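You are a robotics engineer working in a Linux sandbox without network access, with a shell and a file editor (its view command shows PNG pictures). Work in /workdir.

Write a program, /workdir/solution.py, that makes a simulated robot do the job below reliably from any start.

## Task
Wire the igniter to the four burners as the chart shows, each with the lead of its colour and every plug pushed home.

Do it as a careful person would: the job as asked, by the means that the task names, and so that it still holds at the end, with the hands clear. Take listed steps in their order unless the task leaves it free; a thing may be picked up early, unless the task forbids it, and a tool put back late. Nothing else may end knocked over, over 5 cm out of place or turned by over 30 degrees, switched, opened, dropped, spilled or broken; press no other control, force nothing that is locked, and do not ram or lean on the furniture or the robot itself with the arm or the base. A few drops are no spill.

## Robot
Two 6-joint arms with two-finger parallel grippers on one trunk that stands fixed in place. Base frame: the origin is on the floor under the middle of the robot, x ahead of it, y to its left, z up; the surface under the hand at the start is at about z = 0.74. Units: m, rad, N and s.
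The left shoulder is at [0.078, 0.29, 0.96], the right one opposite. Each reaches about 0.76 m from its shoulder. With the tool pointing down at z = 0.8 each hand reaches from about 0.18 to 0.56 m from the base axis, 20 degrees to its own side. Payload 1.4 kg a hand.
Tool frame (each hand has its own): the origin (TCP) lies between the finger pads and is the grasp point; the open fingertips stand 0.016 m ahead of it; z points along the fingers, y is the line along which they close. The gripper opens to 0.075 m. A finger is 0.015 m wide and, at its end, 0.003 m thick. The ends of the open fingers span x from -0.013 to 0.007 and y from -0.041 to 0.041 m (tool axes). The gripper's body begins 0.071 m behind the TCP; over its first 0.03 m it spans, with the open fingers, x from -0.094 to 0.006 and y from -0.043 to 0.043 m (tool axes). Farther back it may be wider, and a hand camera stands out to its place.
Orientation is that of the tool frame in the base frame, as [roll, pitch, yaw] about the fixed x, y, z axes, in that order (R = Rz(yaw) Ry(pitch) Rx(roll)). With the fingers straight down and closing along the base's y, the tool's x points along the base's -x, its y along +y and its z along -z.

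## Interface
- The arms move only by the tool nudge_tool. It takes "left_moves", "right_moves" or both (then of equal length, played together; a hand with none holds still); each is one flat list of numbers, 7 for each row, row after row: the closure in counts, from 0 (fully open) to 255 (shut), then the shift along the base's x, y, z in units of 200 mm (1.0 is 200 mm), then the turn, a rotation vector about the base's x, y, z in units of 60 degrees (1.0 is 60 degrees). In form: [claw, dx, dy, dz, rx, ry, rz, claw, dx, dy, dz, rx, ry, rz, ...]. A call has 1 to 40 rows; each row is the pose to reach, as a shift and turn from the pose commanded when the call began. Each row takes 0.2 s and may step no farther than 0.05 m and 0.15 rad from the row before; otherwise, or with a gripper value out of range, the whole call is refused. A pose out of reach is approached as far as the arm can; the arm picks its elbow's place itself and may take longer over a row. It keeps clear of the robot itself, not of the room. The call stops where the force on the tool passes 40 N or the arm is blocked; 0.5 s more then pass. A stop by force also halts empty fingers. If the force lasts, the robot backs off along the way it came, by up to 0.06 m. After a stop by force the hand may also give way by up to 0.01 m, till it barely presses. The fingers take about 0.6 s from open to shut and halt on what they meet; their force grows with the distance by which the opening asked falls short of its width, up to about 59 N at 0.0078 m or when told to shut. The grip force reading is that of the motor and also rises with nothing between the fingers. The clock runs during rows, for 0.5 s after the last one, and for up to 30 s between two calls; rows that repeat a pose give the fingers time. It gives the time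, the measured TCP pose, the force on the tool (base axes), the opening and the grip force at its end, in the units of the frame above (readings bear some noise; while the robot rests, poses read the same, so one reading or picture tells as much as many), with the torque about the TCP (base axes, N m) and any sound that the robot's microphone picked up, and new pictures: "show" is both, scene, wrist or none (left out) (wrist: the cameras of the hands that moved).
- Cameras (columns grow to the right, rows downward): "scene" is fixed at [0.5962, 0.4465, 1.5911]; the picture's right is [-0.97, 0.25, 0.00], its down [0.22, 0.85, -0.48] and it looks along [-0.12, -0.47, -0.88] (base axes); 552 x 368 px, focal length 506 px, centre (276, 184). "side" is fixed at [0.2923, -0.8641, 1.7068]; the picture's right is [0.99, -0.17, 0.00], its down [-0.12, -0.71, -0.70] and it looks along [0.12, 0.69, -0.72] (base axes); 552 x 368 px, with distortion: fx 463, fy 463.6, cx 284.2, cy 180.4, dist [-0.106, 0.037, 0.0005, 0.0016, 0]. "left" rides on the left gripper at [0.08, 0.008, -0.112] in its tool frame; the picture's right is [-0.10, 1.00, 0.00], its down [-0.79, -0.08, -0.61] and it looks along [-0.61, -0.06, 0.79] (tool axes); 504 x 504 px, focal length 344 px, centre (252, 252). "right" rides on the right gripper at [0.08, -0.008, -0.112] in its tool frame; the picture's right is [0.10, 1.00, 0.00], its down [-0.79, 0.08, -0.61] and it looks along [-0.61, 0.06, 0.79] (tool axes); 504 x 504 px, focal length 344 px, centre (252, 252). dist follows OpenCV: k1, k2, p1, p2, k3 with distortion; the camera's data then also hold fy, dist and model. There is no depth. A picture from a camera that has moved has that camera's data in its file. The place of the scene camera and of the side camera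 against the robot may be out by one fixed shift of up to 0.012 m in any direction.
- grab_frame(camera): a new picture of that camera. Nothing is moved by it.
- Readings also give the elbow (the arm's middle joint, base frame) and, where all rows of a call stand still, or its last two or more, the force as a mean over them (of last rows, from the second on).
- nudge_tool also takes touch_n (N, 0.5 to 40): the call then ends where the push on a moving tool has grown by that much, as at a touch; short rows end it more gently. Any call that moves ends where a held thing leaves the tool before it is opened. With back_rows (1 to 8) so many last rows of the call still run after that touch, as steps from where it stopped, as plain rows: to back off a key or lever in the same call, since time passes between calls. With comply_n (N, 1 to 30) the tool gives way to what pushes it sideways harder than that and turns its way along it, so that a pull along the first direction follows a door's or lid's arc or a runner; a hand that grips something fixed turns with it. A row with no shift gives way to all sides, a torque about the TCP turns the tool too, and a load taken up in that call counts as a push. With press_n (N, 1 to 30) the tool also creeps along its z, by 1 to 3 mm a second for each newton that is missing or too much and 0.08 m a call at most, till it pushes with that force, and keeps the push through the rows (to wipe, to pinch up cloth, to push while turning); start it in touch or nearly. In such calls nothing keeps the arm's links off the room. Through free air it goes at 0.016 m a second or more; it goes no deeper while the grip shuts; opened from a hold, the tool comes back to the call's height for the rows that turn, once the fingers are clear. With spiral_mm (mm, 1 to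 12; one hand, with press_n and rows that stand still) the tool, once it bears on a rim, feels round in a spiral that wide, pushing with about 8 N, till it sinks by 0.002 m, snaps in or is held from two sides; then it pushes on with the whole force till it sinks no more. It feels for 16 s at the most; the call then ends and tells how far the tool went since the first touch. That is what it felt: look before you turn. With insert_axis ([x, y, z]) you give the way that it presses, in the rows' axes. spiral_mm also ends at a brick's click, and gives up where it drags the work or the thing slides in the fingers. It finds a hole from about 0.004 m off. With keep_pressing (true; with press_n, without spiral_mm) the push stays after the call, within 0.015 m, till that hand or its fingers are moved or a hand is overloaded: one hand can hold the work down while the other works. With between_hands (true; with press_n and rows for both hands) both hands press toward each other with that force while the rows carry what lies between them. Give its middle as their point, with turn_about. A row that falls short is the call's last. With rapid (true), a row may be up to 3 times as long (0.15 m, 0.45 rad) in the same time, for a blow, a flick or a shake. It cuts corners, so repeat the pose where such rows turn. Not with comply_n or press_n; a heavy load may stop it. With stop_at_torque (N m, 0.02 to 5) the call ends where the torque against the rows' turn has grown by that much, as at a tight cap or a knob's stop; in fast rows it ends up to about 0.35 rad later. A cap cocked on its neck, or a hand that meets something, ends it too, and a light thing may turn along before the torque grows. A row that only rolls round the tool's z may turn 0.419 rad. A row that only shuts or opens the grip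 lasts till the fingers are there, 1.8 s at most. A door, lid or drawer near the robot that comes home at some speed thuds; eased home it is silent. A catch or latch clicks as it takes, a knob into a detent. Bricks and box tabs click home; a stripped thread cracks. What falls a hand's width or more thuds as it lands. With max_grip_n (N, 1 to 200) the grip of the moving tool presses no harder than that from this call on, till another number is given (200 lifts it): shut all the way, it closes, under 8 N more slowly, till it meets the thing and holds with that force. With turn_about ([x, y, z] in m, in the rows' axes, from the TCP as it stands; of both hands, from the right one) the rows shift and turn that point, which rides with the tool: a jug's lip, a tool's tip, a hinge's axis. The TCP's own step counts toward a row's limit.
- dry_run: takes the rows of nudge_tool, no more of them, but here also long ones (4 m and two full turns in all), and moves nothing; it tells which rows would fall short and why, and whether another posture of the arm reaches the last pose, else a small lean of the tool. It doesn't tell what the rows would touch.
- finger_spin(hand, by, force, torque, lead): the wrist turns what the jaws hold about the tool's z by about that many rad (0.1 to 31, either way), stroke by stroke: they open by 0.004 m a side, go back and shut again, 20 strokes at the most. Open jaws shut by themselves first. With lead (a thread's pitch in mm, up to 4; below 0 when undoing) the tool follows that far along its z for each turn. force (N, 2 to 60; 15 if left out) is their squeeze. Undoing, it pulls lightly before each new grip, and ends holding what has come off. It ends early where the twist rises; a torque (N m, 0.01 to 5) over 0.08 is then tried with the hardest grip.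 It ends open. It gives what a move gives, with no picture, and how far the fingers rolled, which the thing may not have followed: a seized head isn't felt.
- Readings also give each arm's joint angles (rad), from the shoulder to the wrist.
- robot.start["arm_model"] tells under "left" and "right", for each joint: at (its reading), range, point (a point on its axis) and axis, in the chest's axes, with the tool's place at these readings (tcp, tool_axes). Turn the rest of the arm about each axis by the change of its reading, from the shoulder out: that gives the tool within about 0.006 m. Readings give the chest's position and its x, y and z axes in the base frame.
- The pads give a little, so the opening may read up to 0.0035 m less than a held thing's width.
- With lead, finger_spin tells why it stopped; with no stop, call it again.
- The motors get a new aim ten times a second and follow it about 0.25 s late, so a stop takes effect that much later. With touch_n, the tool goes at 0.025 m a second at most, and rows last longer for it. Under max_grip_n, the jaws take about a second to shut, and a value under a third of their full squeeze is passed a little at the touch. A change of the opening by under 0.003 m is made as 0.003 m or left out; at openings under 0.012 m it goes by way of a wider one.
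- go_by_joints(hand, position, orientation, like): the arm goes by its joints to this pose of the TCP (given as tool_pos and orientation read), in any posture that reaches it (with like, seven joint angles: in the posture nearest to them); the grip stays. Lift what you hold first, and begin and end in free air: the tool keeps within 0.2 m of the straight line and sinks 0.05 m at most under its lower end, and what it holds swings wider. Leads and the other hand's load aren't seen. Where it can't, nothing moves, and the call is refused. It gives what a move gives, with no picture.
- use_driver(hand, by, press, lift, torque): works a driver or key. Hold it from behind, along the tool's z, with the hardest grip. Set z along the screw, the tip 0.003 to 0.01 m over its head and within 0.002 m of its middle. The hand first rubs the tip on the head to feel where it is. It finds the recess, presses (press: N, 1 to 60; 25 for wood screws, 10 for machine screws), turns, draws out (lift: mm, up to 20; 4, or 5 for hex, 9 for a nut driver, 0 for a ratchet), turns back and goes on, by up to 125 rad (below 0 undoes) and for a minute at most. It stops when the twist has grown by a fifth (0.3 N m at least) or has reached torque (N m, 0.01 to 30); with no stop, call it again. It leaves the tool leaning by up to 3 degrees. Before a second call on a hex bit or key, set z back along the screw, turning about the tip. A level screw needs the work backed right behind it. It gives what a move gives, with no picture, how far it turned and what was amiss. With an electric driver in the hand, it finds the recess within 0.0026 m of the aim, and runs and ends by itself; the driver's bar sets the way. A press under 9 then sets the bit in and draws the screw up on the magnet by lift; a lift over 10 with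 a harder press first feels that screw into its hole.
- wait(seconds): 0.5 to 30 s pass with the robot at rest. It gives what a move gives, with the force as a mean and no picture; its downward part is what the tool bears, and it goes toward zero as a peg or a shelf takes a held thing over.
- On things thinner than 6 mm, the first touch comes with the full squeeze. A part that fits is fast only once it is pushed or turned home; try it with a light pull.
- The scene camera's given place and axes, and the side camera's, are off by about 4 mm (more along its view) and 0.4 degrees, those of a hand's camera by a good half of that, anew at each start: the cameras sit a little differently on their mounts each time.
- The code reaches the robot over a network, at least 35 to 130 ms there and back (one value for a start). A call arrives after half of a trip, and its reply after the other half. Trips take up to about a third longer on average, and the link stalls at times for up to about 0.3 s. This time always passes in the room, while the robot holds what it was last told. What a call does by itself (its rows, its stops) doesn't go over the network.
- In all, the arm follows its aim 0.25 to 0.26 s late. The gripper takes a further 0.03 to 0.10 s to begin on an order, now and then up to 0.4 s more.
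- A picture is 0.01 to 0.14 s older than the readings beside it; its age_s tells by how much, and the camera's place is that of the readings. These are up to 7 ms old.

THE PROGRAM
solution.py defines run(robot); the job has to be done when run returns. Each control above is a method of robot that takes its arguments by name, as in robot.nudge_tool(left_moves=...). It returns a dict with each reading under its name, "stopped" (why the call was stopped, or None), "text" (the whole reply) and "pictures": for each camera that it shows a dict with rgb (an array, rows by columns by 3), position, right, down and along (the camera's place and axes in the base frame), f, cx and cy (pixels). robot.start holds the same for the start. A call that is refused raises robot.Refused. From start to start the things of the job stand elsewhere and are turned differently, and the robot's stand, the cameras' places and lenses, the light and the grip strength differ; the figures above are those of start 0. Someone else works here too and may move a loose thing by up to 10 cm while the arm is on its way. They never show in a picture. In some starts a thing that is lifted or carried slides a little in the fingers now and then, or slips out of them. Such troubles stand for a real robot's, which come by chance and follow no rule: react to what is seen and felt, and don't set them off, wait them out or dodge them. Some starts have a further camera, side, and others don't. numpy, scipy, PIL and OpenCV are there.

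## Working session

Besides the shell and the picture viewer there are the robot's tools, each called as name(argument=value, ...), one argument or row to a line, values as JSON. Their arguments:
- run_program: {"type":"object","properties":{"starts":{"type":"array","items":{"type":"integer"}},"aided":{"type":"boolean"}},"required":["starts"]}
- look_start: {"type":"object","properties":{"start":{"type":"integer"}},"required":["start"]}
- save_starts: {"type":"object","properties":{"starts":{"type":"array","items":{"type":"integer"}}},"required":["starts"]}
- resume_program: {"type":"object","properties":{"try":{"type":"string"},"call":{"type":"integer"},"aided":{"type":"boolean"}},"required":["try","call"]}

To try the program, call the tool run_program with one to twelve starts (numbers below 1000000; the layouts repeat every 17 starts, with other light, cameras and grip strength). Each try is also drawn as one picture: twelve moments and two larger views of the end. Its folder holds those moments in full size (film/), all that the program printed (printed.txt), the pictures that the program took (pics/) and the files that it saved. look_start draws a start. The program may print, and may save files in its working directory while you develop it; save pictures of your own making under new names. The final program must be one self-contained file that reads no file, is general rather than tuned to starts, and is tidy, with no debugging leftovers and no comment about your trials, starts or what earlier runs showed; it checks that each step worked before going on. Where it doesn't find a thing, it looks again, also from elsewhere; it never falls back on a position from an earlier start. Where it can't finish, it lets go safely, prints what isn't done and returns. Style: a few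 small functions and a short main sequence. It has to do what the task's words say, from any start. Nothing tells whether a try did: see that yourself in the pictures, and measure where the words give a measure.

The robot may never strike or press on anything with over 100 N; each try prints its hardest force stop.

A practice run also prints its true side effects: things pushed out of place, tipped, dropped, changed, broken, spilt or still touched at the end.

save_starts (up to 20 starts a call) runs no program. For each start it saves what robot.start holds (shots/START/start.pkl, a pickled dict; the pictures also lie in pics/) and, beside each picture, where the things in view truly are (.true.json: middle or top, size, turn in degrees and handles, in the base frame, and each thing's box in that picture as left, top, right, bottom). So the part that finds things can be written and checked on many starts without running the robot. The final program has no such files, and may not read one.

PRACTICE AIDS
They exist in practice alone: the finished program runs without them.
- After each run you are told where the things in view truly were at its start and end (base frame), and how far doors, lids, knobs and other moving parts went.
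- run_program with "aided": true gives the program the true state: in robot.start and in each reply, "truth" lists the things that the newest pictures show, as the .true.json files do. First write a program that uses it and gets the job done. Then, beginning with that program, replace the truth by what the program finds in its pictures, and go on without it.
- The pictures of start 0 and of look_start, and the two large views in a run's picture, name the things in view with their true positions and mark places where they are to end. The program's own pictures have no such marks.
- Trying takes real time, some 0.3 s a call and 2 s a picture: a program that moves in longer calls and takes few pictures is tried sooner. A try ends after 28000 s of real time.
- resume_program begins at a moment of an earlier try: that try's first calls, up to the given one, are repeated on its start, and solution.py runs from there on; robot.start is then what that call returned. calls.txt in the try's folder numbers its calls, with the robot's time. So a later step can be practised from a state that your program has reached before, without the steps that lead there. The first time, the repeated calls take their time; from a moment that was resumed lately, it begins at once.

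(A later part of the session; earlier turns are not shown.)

View /workdir/v/a.png

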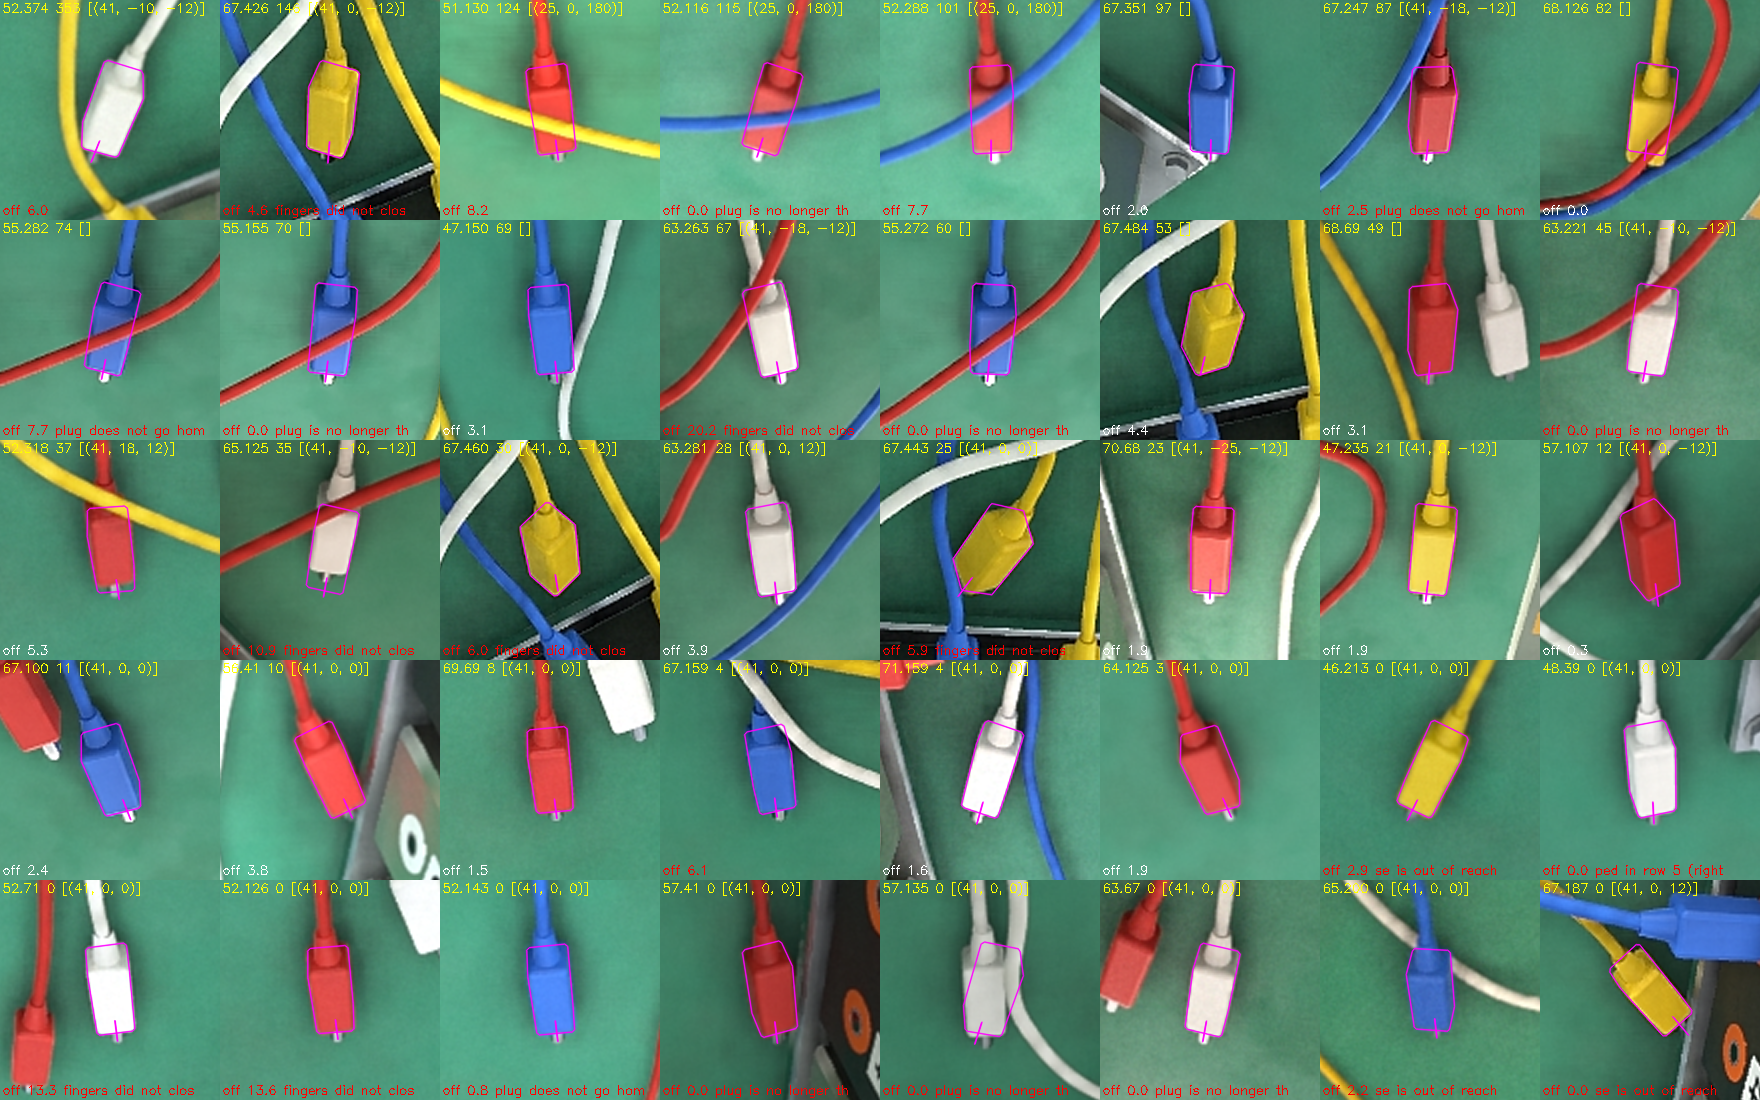

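```bash
cd /workdir && wc -l part*.py && cat part1.py
```

```text
  372 part1.py
  198 part2.py
  571 part3.py
 1141 total
"""Wires the igniter to the four burners as the chart shows.

Every place is given in the frame of the rail that carries them: the origin lies in the middle of
the row of sockets, x points into the sockets, y along the row to the robot's left, and z up.
"""
from collections import namedtuple
from contextlib import suppress
from functools import cache
from itertools import combinations, product

import cv2
import numpy as np
from scipy.ndimage import map_coordinates
from scipy.optimize import least_squares, linear_sum_assignment

X, Y, Z = np.eye(3)
COLOURS = ('red', 'yellow', 'blue', 'white')
SOCKETS = np.outer([.186, .118, .06, .02, -.02, -.06, -.118, -.186], Y)
IGNITER = [2, 3, 4, 5]
TABLE = -.036
LYING = TABLE + .0065
# The rail's plate, the igniter and the two pairs of burners, each by two opposite corners.
RAIL = [np.array(box) for box in ([[-.006, -.233, TABLE], [.07, .233, TABLE + .006]],
                                  [[0, -.081, TABLE], [.055, .081, .034]],
                                  [[-.003, .092, TABLE], [.055, .212, .062]],
                                  [[-.003, -.212, TABLE], [.055, -.092, .062]])]
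# A plug in a socket and the stiff arch of its cable, from that socket.
PLUGGED = np.array([[-.045, -.008, -.008], [0, .008, .008]])
ARCH = np.array([[-.11, -.015, TABLE], [0, .015, -.004]])


class Setback(Exception):
    """A step didn't work out."""


class Covered(Setback):
    """Another cable lies over the plug."""


# Geometry

def frame(position=(0, 0, 0), turn=(0, 0, 0)):
    pose = np.eye(4)
    pose[:3, :3] = cv2.Rodrigues(np.array(turn, float))[0]
    pose[:3, 3] = position
    return pose


def turned(axis, degrees):
    return frame(turn=axis * np.radians(degrees))


def carry(pose, points):
    return np.asarray(points) @ pose[:3, :3].T + pose[:3, 3]


def gap(a, b):
    """The shift and the rotation vector that take pose a to pose b."""
    return np.r_[b[:3, 3] - a[:3, 3], cv2.Rodrigues(b[:3, :3] @ a[:3, :3].T)[0].ravel()]


def distance(a, b):
    return np.linalg.norm(a[:3, 3] - b[:3, 3])


def heading(pose):
    return np.degrees(np.arctan2(pose[1, 0], pose[0, 0]))


def lattice(low, high, step):
    """Points that fill a box, at most a step apart."""
    return np.array(list(product(*(np.linspace(a, b, int((b - a) / step) + 2) for a, b in zip(low, high)))))


def hand_pose(position, yaw=0, tilt=0):
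    """The fingers point down, then lean `tilt` degrees forward; forward is `yaw` degrees from x."""
    return frame(position) @ turned(Z, yaw) @ turned(Y, 180 - tilt)


def view_pose(point, reach, yaw, dip):
    """The hand's pose from which its camera sees a point clear of the fingers, `dip` degrees down."""
    return hand_pose(point, yaw, 74 - dip) @ frame(reach * np.array([.274, 0, -.962]) - [.08, 0, -.112])


# Pictures

def colour_masks(rgb):
    """Sorts the pixels by colour, with the gripper's body as grey and the mat for the brightness."""
    rgb = cv2.GaussianBlur(np.float32(rgb), (0, 0), .6)
    hue, saturation, value = cv2.split(cv2.cvtColor(rgb / np.median(rgb[-60:, 100:-100], axis=(0, 1)), cv2.COLOR_RGB2HSV))
    mat = (hue > 110) & (hue < 185) & (saturation > .11)
    value *= .6 / np.median(value[mat]) if mat.sum() > 2000 else .23
    vivid = (saturation > .28) & (value > .2)
    return {'mat': mat,
            'dark': value < .4,
            'orange': (hue > 8) & (hue < 36) & (saturation > .45) & (value > .25),
            'red': ((hue < 13) | (hue > 335)) & vivid,
            'yellow': (hue > 35) & (hue < 80) & vivid,
            'blue': (hue > 195) & (hue < 245) & vivid,
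            'white': (saturation < .2) & (value > .4)}


class View:
    """A picture from a hand camera, and the joint angles at which it was taken."""

    def __init__(self, arm, picture):
        self.q, self.rgb = arm.measured() + arm.slack * arm.PLAY, picture['rgb']
        self.focal, self.centre = picture['f'], np.array([picture['cx'], picture['cy']]) - .5
        self.camera = arm.pose(self.q) @ arm.mount
        self.masks = colour_masks(self.rgb)
        smooth = cv2.GaussianBlur(np.float32(self.rgb), (0, 0), .8)
        dx, dy = (np.int16(cv2.Sobel(smooth, -1, *order)) for order in ((1, 0), (0, 1)))
        edges = cv2.Canny(dx, dy, 24, 40, L2gradient=True) > 0
        slopes = np.float32(np.stack([dx[edges], dy[edges]], axis=-1))
        steepest = slopes[range(len(slopes)), np.linalg.norm(slopes, axis=2).argmax(1)]
        self.edges, self.normals = np.argwhere(edges)[:, ::-1], steepest / np.linalg.norm(steepest, axis=1)[:, None]

    def project(self, points, camera=None):
        camera = self.camera if camera is None else camera
        local = (np.asarray(points) - camera[:3, 3]) @ camera[:3, :3]
        return local[..., :2] / np.maximum(local[..., 2:], 1e-3) * self.focal + self.centre

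    def falls_on(self, mask, points):
        return map_coordinates(mask, self.project(points).T[::-1], order=0)

    def part(self, mask, pose, points):
        """The share of these points of a pose that falls on a mask."""
        return self.falls_on(mask, carry(pose, points)).mean()

    def foreign(self, colour):
        """The mask of the other leads."""
        return np.any([self.masks[other] for other in COLOURS if other != colour], axis=0) & ~self.masks[colour]

    def shows(self, point, border=15):
        return (np.abs(self.project(point) - self.centre) < self.centre - border).all()

    def rectify(self, image, centre, across, down, half):
        """Samples `image` on a grid in space, `half` steps of `across` and of `down` each way."""
        a, b = np.meshgrid(np.arange(-half[0], half[0] + 1), np.arange(-half[1], half[1] + 1))
        pixels = self.project(centre + a[..., None] * across + b[..., None] * down)
        return cv2.remap(np.float32(image), np.float32(pixels.clip(-9, 9999)), None, cv2.INTER_LINEAR)


def blobs(mask, smallest, largest):
    """The mask's connected parts within a range of areas, each as a mask."""
    count, labels, stats, _ = cv2.connectedComponentsWithStats(np.uint8(mask))
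    return [np.uint8(labels == i) for i in range(1, count) if smallest <= stats[i, cv2.CC_STAT_AREA] <= largest]


def middle(blob):
    x, y, width, height = cv2.boundingRect(blob)
    return np.array([x + (width - 1) / 2, y + (height - 1) / 2])


def corners(box):
    return np.array(list(product(*box.T)))


def orange_rings(view):
    """The pixels of the igniter's four socket rings from left to right, or None."""
    rings = [middle(blob) for blob in blobs(view.masks['orange'], 30, 2000)
             if view.masks['dark'][cv2.dilate(blob, None, iterations=2) > cv2.dilate(blob, None)].mean() > .6]
    for row in map(np.array, combinations(sorted(rings, key=lambda ring: -ring[0]), 4)):
        steps = np.diff(row, axis=0)
        if np.linalg.norm(np.diff(steps, axis=0), axis=1).max() < .35 * np.linalg.norm(steps[1]):
            return row
    return None


def match_rings(view, reach=.005, step=.0004):
    """The pixels of the empty sockets that are in sight near their expected places, by socket."""
    radius = np.hypot(*np.mgrid[-29:30, -29:30]) * step
    template = cv2.GaussianBlur(np.float32((radius < .0092) - 1.3 * (radius < .003)), (0, 0), 1.2)
    margin, rings = int(reach / step), {}
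    for index, socket in enumerate(SOCKETS):
        patch = view.rectify(view.rgb[..., 0], socket, Y * step, Z * step, [29 + margin] * 2)
        score = cv2.matchTemplate(patch, template, cv2.TM_CCOEFF_NORMED)
        _, best, _, (i, j) = cv2.minMaxLoc(score)
        if view.shows(socket) and best > .8 and 0 < min(i, j) and max(i, j) < 2 * margin:
            di, dj = ((a - c) / (a + c - 2 * b) / 2 for a, b, c in (score[j, i - 1:i + 2], score[j - 1:j + 2, i]))
            rings[index] = view.project(socket + step * np.array([0, i + di - margin, j + dj - margin]))
    return rings


def fingertip(views, guess, reach=24):
    """The pixel of a fingertip: the top of what stays dark from picture to picture."""
    corner = guess.astype(int) - reach
    dark = np.all([view.masks['dark'][corner[1]:, corner[0]:][:2 * reach, :2 * reach] for view in views], axis=0)
    rows, columns = np.nonzero(max(blobs(dark, 1, dark.size), key=np.sum))
    return corner + [columns[rows < rows.min() + 3].mean(), rows.min() - .5]


# The chart

def glyph(patch):
    """The bright character in the middle of a patch, cut out and brought to one size and contrast."""
    bright = patch > (patch.min() + patch.max()) / 2 - 1
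    near = np.outer(*map(np.hanning, patch.shape))
    x, y, width, height = cv2.boundingRect(max(blobs(bright, 1, bright.size), key=lambda blob: (blob * near).sum()))
    shape = cv2.GaussianBlur(cv2.resize(patch[y:y + height, x:x + width], (20, 24)), (0, 0), 1.2).ravel()
    return (shape - shape.mean()) / (np.linalg.norm(shape - shape.mean()) + 1e-9)


def socket_labels(sightings):
    """The character over each socket."""
    labels = []
    for index, socket in enumerate(SOCKETS):
        patches = [view.rectify(view.rgb[..., 1], socket + Z * .0215, -Y * .0003, -Z * .0003, (24, 24))
                   for view, rings in sightings if index in rings]
        labels.append(glyph(255 - np.median(patches, axis=0)))
    return np.array(labels)


def stripes(view, colour):
    """The left and right end of each straight bar of a colour."""
    for blob in blobs(view.masks[colour], 200, 4000):
        pixels = np.argwhere(blob)[:, ::-1]
        centre, (_, _, axes) = pixels.mean(0), np.linalg.svd(pixels - pixels.mean(0), full_matrices=False)
        length, width = np.std((pixels - centre) @ axes.T, axis=0) * 12 ** .5
        if length > 8 * width and len(pixels) > .8 * length * width:
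            along = axes[0] * np.sign(axes[0, 0])
            yield centre + np.outer(np.percentile((pixels - centre) @ along, [99, 1]), along)


def read_chart(view, labels):
    """The colour that each socket is to get, or None where the chart can't be read in this picture.

    The coloured stripes fix the chart's grid; the white one takes the row that reads best."""
    best, wiring = .6, None
    for *bars, white in product(*(stripes(view, colour) for colour in COLOURS[:3]), range(4)):
        ranks = np.argsort(np.argsort([-bar[:, 1].mean() for bar in bars]))
        heights = 40 + 72 * np.r_[ranks + (ranks >= white), white]
        warp = cv2.findHomography(np.concatenate(bars), np.float32([[x, y] for y in heights[:3] for x in (75, 375)]))[0]
        chart = cv2.warpPerspective(np.float32(view.rgb[..., 1]), warp, (450, 300))
        likeness = np.array([glyph(chart[y - 26:y + 27, x - 26:x + 27]) for y in heights for x in (40, 410)]) @ labels.T
        sockets = linear_sum_assignment(likeness, maximize=True)[1]
        worst = likeness[range(8), sockets].min()
        if read_chart.dev is None or worst > read_chart.dev[3]: read_chart.dev = chart, likeness, sockets, worst  # dev
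        if worst > best and (np.isin(sockets, IGNITER).reshape(4, 2).sum(1) == 1).all():
            best, wiring = worst, {int(socket): COLOURS[i // 2] for i, socket in enumerate(sockets)}
    return wiring


read_chart.dev = None  # dev


# Plugs: a plug's frame lies in the middle of its body, with x along the pin.

Plug = namedtuple('Plug', 'colour pose share view', defaults=(0, None))
BODY = np.array([(np.array([.013, .0065, .0065]) - .0009 * (np.arange(3) != i)) * sign
                 for i in range(3) for sign in product((-1, 1), repeat=3)])
INSIDE = lattice((-.01, -.004, -.004), (.01, .004, .004), .002)
TOP = lattice((-.009, -.003, .0065), (.013, .003, .0065), .001)
# How far a plug's six coordinates may be from a guess: on the mat, in the fingers and in a socket.
LOOSE = np.array([.003, .003, .003, .35, .13, .1])
HELD = np.array([.003, .001, .004, .03, .1, .02])
SEATED = np.array([.003, .002, .0005, .3, .02, .04])


def outline(view, pose):
    return cv2.convexHull(np.float32(view.project(carry(pose, BODY))))[:, 0]


def edges_near(view, colour, pose, reach=.012):
    """Edges near a plug with its colour on the inner side: their places and outward normals."""
    hull, margin = outline(view, pose), reach * view.focal / distance(pose, view.camera)
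    near = ((view.edges > hull.min(0) - margin) & (view.edges < hull.max(0) + margin)).all(1)
    points, normals = np.tile(view.edges[near], (2, 1)), np.r_[view.normals[near], -view.normals[near]]
    steps = np.arange(-2.25, 2.3, .5)
    across = (points[:, None] + steps[:, None] * normals[:, None]).clip(0, 2 * view.centre)
    profiles = np.stack([map_coordinates(view.rgb[..., i], across.T[::-1], float, order=1).T for i in range(3)], axis=2)
    weights = np.linalg.norm(np.diff(profiles, axis=1), axis=2) ** 3 + 1e-9
    points = points + (weights @ (steps[1:] - .25) / weights.sum(1))[:, None] * normals
    inside, outside = view.masks[colour], ~view.masks[colour] | view.masks['mat']
    keep = np.all([map_coordinates(mask, (points + step * normals).T[::-1], order=0)
                   for mask, step in ((inside, -4.5), (inside, -2.2), (outside, 2.5))], axis=0)
    return points[keep], normals[keep]


def fit_plug(view, colour, guess, spread, tries=5):
    """Fits a plug's outline to a picture, and tells what share of that outline the picture shows."""
    points, outward = edges_near(view, colour, guess)
    steps = np.repeat([1e-4, 5e-3], 3) / spread

    def pose(x):
        return guess @ frame(x[:3] * spread[:3], x[3:] * spread[3:])

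    def misses(x):
        hull = outline(view, pose(x))
        normals = (np.roll(hull, -1, 0) - hull)[:, ::-1] * [1, -1]
        lengths = np.linalg.norm(normals, axis=1) + 1e-9
        normals /= lengths[:, None]
        beyond = points @ normals.T - (normals * hull).sum(1)
        return beyond.max(1), (normals[beyond.argmax(1)] * outward).sum(1) > .85, lengths.sum()

    def share(x, tolerance):
        miss, alike, length = misses(x)
        return (alike & (np.abs(miss) < tolerance)).sum() / length

    def refined(x):
        for tolerance in (4, 3, 2, 1.5, 1, 1, .7, .7, .7):
            miss, alike, _ = misses(x)
            slopes = np.transpose([(misses(x + step * unit)[0] - miss) / step for step, unit in zip(steps, np.eye(6))])
            weighted = slopes.T * alike / (1 + (miss / tolerance) ** 2) ** 2 / (2 * tolerance) ** 2
            x = x - np.linalg.solve(weighted @ slopes + np.eye(6), weighted @ miss + x)
        return x

    starts = sorted(np.random.default_rng(0).uniform(-2, 2, (60 * tries, 6)), key=lambda x: -share(x, 3))[:tries]
    best = max(map(refined, [np.zeros(6)] + starts), key=lambda x: share(x, .8) - .01 * x @ x)
    return Plug(colour, pose(best), share(best, .8), view)


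def plug_template(yaw, step):
    """A plug with its cable as seen from above, and a border round it."""
    down, across = np.mgrid[-17:18, -17:18] * step
    x, y = np.tensordot(turned(Z, -yaw)[:2, :2], [across, down], 1)
    plug = (abs(x) < .013) & (abs(y) < .0065) | (x < 0) & (x > -.031) & (abs(y) < .0025)
    border = (abs(x) < .031) & (abs(y) < .014) & ~plug & ~((x > 0) & (x < .023) & (abs(y) < .003))
    return np.float32(plug / plug.sum()), np.float32(border / border.sum())


def solid(view, plug):
    """Tells a plug from cables side by side: much of its body has its colour, and no mat shows through."""
    return view.part(view.masks[plug.colour], plug.pose, INSIDE) > .45 and view.part(view.masks['mat'], plug.pose, INSIDE) < .08


def find_plugs(view, colour, boxes, step=.002):
    """The plugs of a colour that a picture shows on the mat, outside of these boxes."""
    centre, half, eye = np.array([-.074, 0, LYING]), np.array([80, 260]), view.camera[:3, 3]
    own, foreign = (view.rectify(mask, centre, X * step, Y * step, half) for mask in (view.masks[colour], view.foreign(colour)))
    for box in boxes:
        rays = corners(box) - eye
        shadow = (eye + rays * (LYING - eye[2]) / rays[:, 2:] - centre)[:, :2] / step + half
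        cv2.fillConvexPoly(own, cv2.convexHull(np.int32(shadow.round())), 0)
    scores = np.array([cv2.filter2D(own, -1, plug - .8 * border, borderType=cv2.BORDER_CONSTANT) / (1 - cv2.filter2D(foreign, -1, plug).clip(0, .4))
                       for plug, border in (plug_template(yaw, step) for yaw in range(0, 360, 15))])
    plugs = []
    while scores.max() > .62 and len(plugs) < 5:
        turn, row, column = np.unravel_index(scores.argmax(), scores.shape)
        find_plugs.dev.append(scores.max())  # dev
        scores[:, max(row - 12, 0):row + 13, max(column - 12, 0):column + 13] = 0
        guess = frame(centre + step * np.r_[[column, row] - half, 0]) @ turned(Z, 15 * turn)
        plugs.append(fit_plug(view, colour, guess, LOOSE, tries=2))
    return sorted((plug for plug in plugs if plug.share > .25 and solid(view, plug)), key=lambda plug: -plug.share)


def raised_cables(*sightings):
    """The points above a plug and round it that all its sightings show in the colour of one other lead."""
    points = lattice((-.05, -.05, .008), (.05, .05, .04), .002)
    hits = [[plug.view.falls_on(plug.view.masks[colour], plug.pose[:3, 3] + points) for plug in sightings]
            for colour in COLOURS if colour != sightings[0].colour]
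    return sightings[0].pose[:3, 3] + points[np.all(hits, axis=1).any(0)]


def cable_spots(view, colour):
    """Places on the open mat where a picture shows this colour."""
    spots = lattice((-.21, -.36, TABLE + .003), (-.07, .36, TABLE + .003), .004)
    return spots[view.falls_on(view.masks[colour], spots)]


def free_cable(view, plug):
    """Poses on a plug's cable, with x toward the plug, that have bare mat on both sides."""
    own, core = view.masks[plug.colour], lattice((-.012, -.001, 0), (.012, .001, 0), .002)
    for spot in cable_spots(view, plug.colour):
        ahead = np.degrees(np.arctan2(*(plug.pose[:3, 3] - spot)[1::-1]))
        pose = max((frame(spot) @ turned(Z, ahead + turn) for turn in range(-60, 61, 6)), key=lambda pose: view.part(own, pose, core * 1.8))
        beside = min(view.part(view.masks['mat'], pose, core * [1.1, 4, 0] + Y * side) for side in (-.0115, .0115))
        if view.part(own, pose, core) > .85 and beside > .95 and distance(pose, plug.pose) > .035:
            yield pose


find_plugs.dev = []  # dev
```

```bash
cd /workdir && cat part2.py
```

```text
# Arms

class Arm:
    """One arm, moved by its joint angles through a model that is fitted to what its camera sees."""

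    JOINTS = [0, 1, 3, 4, 5, 6]
    STIFFNESS = np.array([80, 80, 80, 9.5, 10, 10])
    STICTION = np.array([4, 10, -16, 12, 3, 5]) * 1e-3
    PLAY = np.array([.0018, 0, 0, 0, 0, 0])
    OPEN = .075
    PARKED = np.array([-.3, -.1, 1.8, 1.35, 1.57, -.3])
    # The model's unknowns: the rail's place and turn, the joints' offsets, their sag under the
    # hand's weight, the hand's shift and turn, and the play that this weight takes up in the wrist.
    USUAL = np.r_[.5, 0, .776, 0, np.zeros(6), .04, 0, 0, np.zeros(6), .0035]
    SPREAD = np.r_[.3, .3, .01, .2, [.035] * 6, .03, .03, .05, [.0015] * 3, [.004] * 3, .0015]

    def __init__(self, robot, side):
        self.robot, self.side, self.reply = robot, side, robot.start
        self.outward = 1 if side == 'left' else -1
        model, picture = robot.start['arm_model'][side], robot.start['pictures'][side]
        chest = frame(robot.start['chest position'])
        chest[:3, :3] = np.transpose(robot.start['chest axes'])
        self.zero, self.limits, points, axes = (np.array(model[key])[self.JOINTS] for key in ('at', 'range', 'point', 'axis'))
        self.points = carry(chest, points)
        self.axes = axes / np.linalg.norm(axes, axis=1)[:, None] @ chest[:3, :3].T
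        self.tool = chest @ frame(model['tcp'], cv2.Rodrigues(np.transpose(model['tool_axes']))[0])
        camera_axes = np.transpose([picture[key] for key in ('right', 'down', 'along')])
        self.mount = np.linalg.inv(self.reading()) @ frame(picture['position'], cv2.Rodrigues(camera_axes)[0])
        self.model, self.sightings = self.USUAL.copy(), {}
        self.command, self.opening, self.slack, self.heard = self.measured(), self.OPEN, 0, ''

    def reading(self):
        roll, pitch, yaw = self.reply[self.side + '_orientation']
        return frame(self.reply[self.side + '_tool_pos'], Z * yaw) @ frame(turn=Y * pitch) @ frame(turn=X * roll)

    def width(self):
        return self.reply[self.side + '_gripper_width']

    def chain(self, q):
        """The tool's pose as the robot reckons it, in the base frame, and its Jacobian."""
        pose, axes, points = np.eye(4), [], []
        for axis, point, angle in zip(self.axes, self.points, q - self.zero):
            axes.append(pose[:3, :3] @ axis)
            points.append(pose[:3, :3] @ point + pose[:3, 3])
            step = frame(turn=axis * angle)
            step[:3, 3] = point - step[:3, :3] @ point
            pose = pose @ step
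        pose = pose @ self.tool
        return pose, np.vstack([np.cross(axes, pose[:3, 3] - points).T, np.transpose(axes)])

    def torques(self, q, force, point):
        """The joint torques for a force (base axes) at a point of the tool."""
        pose, jacobian = self.chain(q)
        return np.r_[force, np.cross(pose[:3, :3] @ point, force)] @ jacobian

    def pose(self, q=None, model=None):
        """The tool's true pose in the rail's frame."""
        q, model = self.measured() if q is None else q, self.model if model is None else model
        load = self.torques(q, -Z, (-.044, 0, -.11))
        sag = np.r_[0, load[1:4] * model[10:13], np.tanh(load[4] / .005) * model[19], 0]
        rail = frame(model[:3], Z * model[3])
        return np.linalg.inv(rail) @ self.chain(q + model[4:10] + sag)[0] @ frame(model[13:16], model[16:19])

    def solve(self, error, q):
        """Newton's method on the joints; None where the error doesn't vanish."""
        weights = np.array([1, 1, 1, .2, .2, .2])
        for _ in range(20):
            rest, jacobian = error(q) * weights, self.chain(q)[1] * weights[:, None]
            if np.linalg.norm(rest) < 3e-5:
                return q
            step = np.linalg.solve(jacobian.T @ jacobian + 1e-5 * np.eye(6), jacobian.T @ rest)
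            q = q + step * min(1, .5 / np.abs(step).max())
        return None

    def measured(self):
        """The joint angles, from the tool's pose, which is read more finely than they are."""
        rough, reading = np.array(self.reply[self.side + '_joint angles'])[self.JOINTS], self.reading()
        q = self.solve(lambda q: gap(self.chain(q)[0], reading), rough)
        return rough if q is None else q

    def angles(self, pose, near=(.3, .6, 1.4, .9, 1.57, 0), margin=.02):
        """The joint angles for a true pose, or None where it is out of reach."""
        q = self.solve(lambda q: gap(self.pose(q), pose), np.array(near))
        return q if q is not None and (np.abs(q - self.limits.mean(1)) < np.ptp(self.limits, axis=1) / 2 - margin).all() else None

    def reaches(self, *poses):
        return all(self.angles(pose, margin=.06) is not None for pose in poses)

    def play(self, path, opening=None, **options):
        """Runs through a list of joint angles; tells whether it got to the end."""
        self.opening = self.opening if opening is None else opening
        claw = round(255 * (1 - self.opening / self.OPEN))
        for first in range(0, len(path), 40):
            part, origin = path[first:first + 40], self.chain(self.command)[0]
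            rows = [np.r_[claw, gap(origin, self.chain(q)[0]) / np.repeat([.2, np.pi / 3], 3)] for q in part]
            for turn in np.diff([q[0] for q in [self.command] + part]):
                self.slack = np.clip(self.slack - turn / .008, -1, 1)
            self.reply = self.robot.nudge_tool(**{self.side + '_moves': np.ravel(rows).tolist()}, **options)
            self.heard += self.reply.get('heard') or ''
            self.command = self.measured() if self.reply['stopped'] else part[-1]
            if self.reply['stopped']:
                return False
        return True

    def line(self, start, end, step=.035):
        """Evenly spaced joint angles from start to end."""
        move = gap(self.chain(start)[0], self.chain(end)[0])
        rows = max(np.linalg.norm(move[:3]) / step, np.linalg.norm(move[3:]) / .11, np.abs(end - start).max() / .11)
        return list(np.linspace(start, end, int(rows) + 2)[1:])

    def straight(self, start, end, step):
        """Joint angles from start to end that keep the tool on a straight line where it can be."""
        guide, path = self.line(start, end, .07)[1::2], [start]
        places = np.linspace(self.pose(start)[:3, 3], self.pose(end)[:3, 3], len(self.line(start, end, .07)) + 1)[2::2]
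        for q, place in zip(guide, places):
            pose = self.pose(q)
            pose[:3, 3] = place
            straight = self.angles(pose, q)
            path += self.line(path[-1], q if straight is None else straight, step)
        return path[1:] + self.line(path[-1], end, step)

    def pushing(self, pose, force):
        """The command under which the soft joints push along x with this force at this pose."""
        q = self.angles(pose, self.command)
        if q is None:
            raise Setback('the socket is out of reach')
        return q + self.torques(q, frame(turn=Z * self.model[3])[:3, 0] * force, (0, 0, .016)) / self.STIFFNESS

    def dither(self, q, rows):
        """A dying shake about q, which frees the joints from their friction."""
        return [q + self.STICTION * 2 * (1 - i / rows) * (-1) ** i for i in range(rows + 1)]

    def go(self, *poses, opening=None, step=.035, shake=0):
        """Goes through these poses; `shake` rows of dither bring the tool closer to the last."""
        path = [self.command]
        for pose in poses:
            q = self.angles(pose, path[-1])
            q = self.angles(pose) if q is None else q
            if q is None:
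                raise Setback('a pose is out of reach')
            path += self.straight(path[-1], q, step)
        if not self.play(path[1:] + (self.dither(q, shake) if shake else []), opening):
            raise Setback(self.reply['stopped'])

    def settle(self, *poses, within, **options):
        """Goes through these poses in free air, and makes up for what it falls short of the last."""
        self.go(*poses, shake=8, **options)
        for _ in range(2):
            if np.linalg.norm(gap(poses[-1], self.pose()) * np.repeat([1, .1], 3)) > within:
                log('  resync', (gap(poses[-1], self.pose()) * 1e3).round(1))  # dev
                self.command = self.measured()
                self.go(poses[-1], shake=8)

    def grip(self, opening):
        self.play([self.command] * 4, opening)

    def holds(self):
        return self.opening == 0 and self.width() > .002

    def parked(self):
        return np.array_equal(self.command, self.PARKED)

    def park(self):
        if not self.parked():
            self.play(self.straight(self.command, self.PARKED, .04))

    def look(self):
        self.play([self.command], show='wrist')
        return View(self, self.reply['pictures'][self.side])

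    def find_mount(self, views):
        """Corrects the camera's place on the hand by where it sees the open fingertips."""
        tips = [[.006, side * (self.width() / 2 + .0018), .016] for side in (-1, 1)]
        pixels = [fingertip(views, guess) for guess in views[0].project(tips, self.mount)]
        fit = least_squares(lambda shift: (views[0].project(tips, frame(shift) @ self.mount) - pixels).ravel(), np.zeros(3))
        self.mount = frame(fit.x) @ self.mount
        log(self.side, 'mount', fit.x * 1e3, fit.fun.round(1))  # dev

    def calibrate(self, view, rings):
        """Adds a picture's sockets to those seen so far, and fits the model to all of them."""
        if not rings:
            return
        self.sightings[view] = rings

        def residuals(x):
            model = self.USUAL + x * self.SPREAD
            misses = [view.project(SOCKETS[list(rings)], self.pose(view.q, model) @ self.mount) - list(rings.values())
                      for view, rings in self.sightings.items()]
            return np.r_[np.ravel(np.concatenate(misses)) / .6, x]

        before = np.abs(view.project(SOCKETS[list(rings)]) - list(rings.values())).max()  # dev
        fit = least_squares(residuals, (self.model - self.USUAL) / self.SPREAD, x_scale='jac', ftol=1e-3, max_nfev=15)
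        self.model = self.USUAL + fit.x * self.SPREAD
        for view in self.sightings:
            view.camera = self.pose(view.q) @ self.mount
        log(f'  calibrate {list(rings)} before {before:.1f} rms {np.sqrt(np.mean(fit.fun[:-20] ** 2)) * .6:.2f}')  # dev
```

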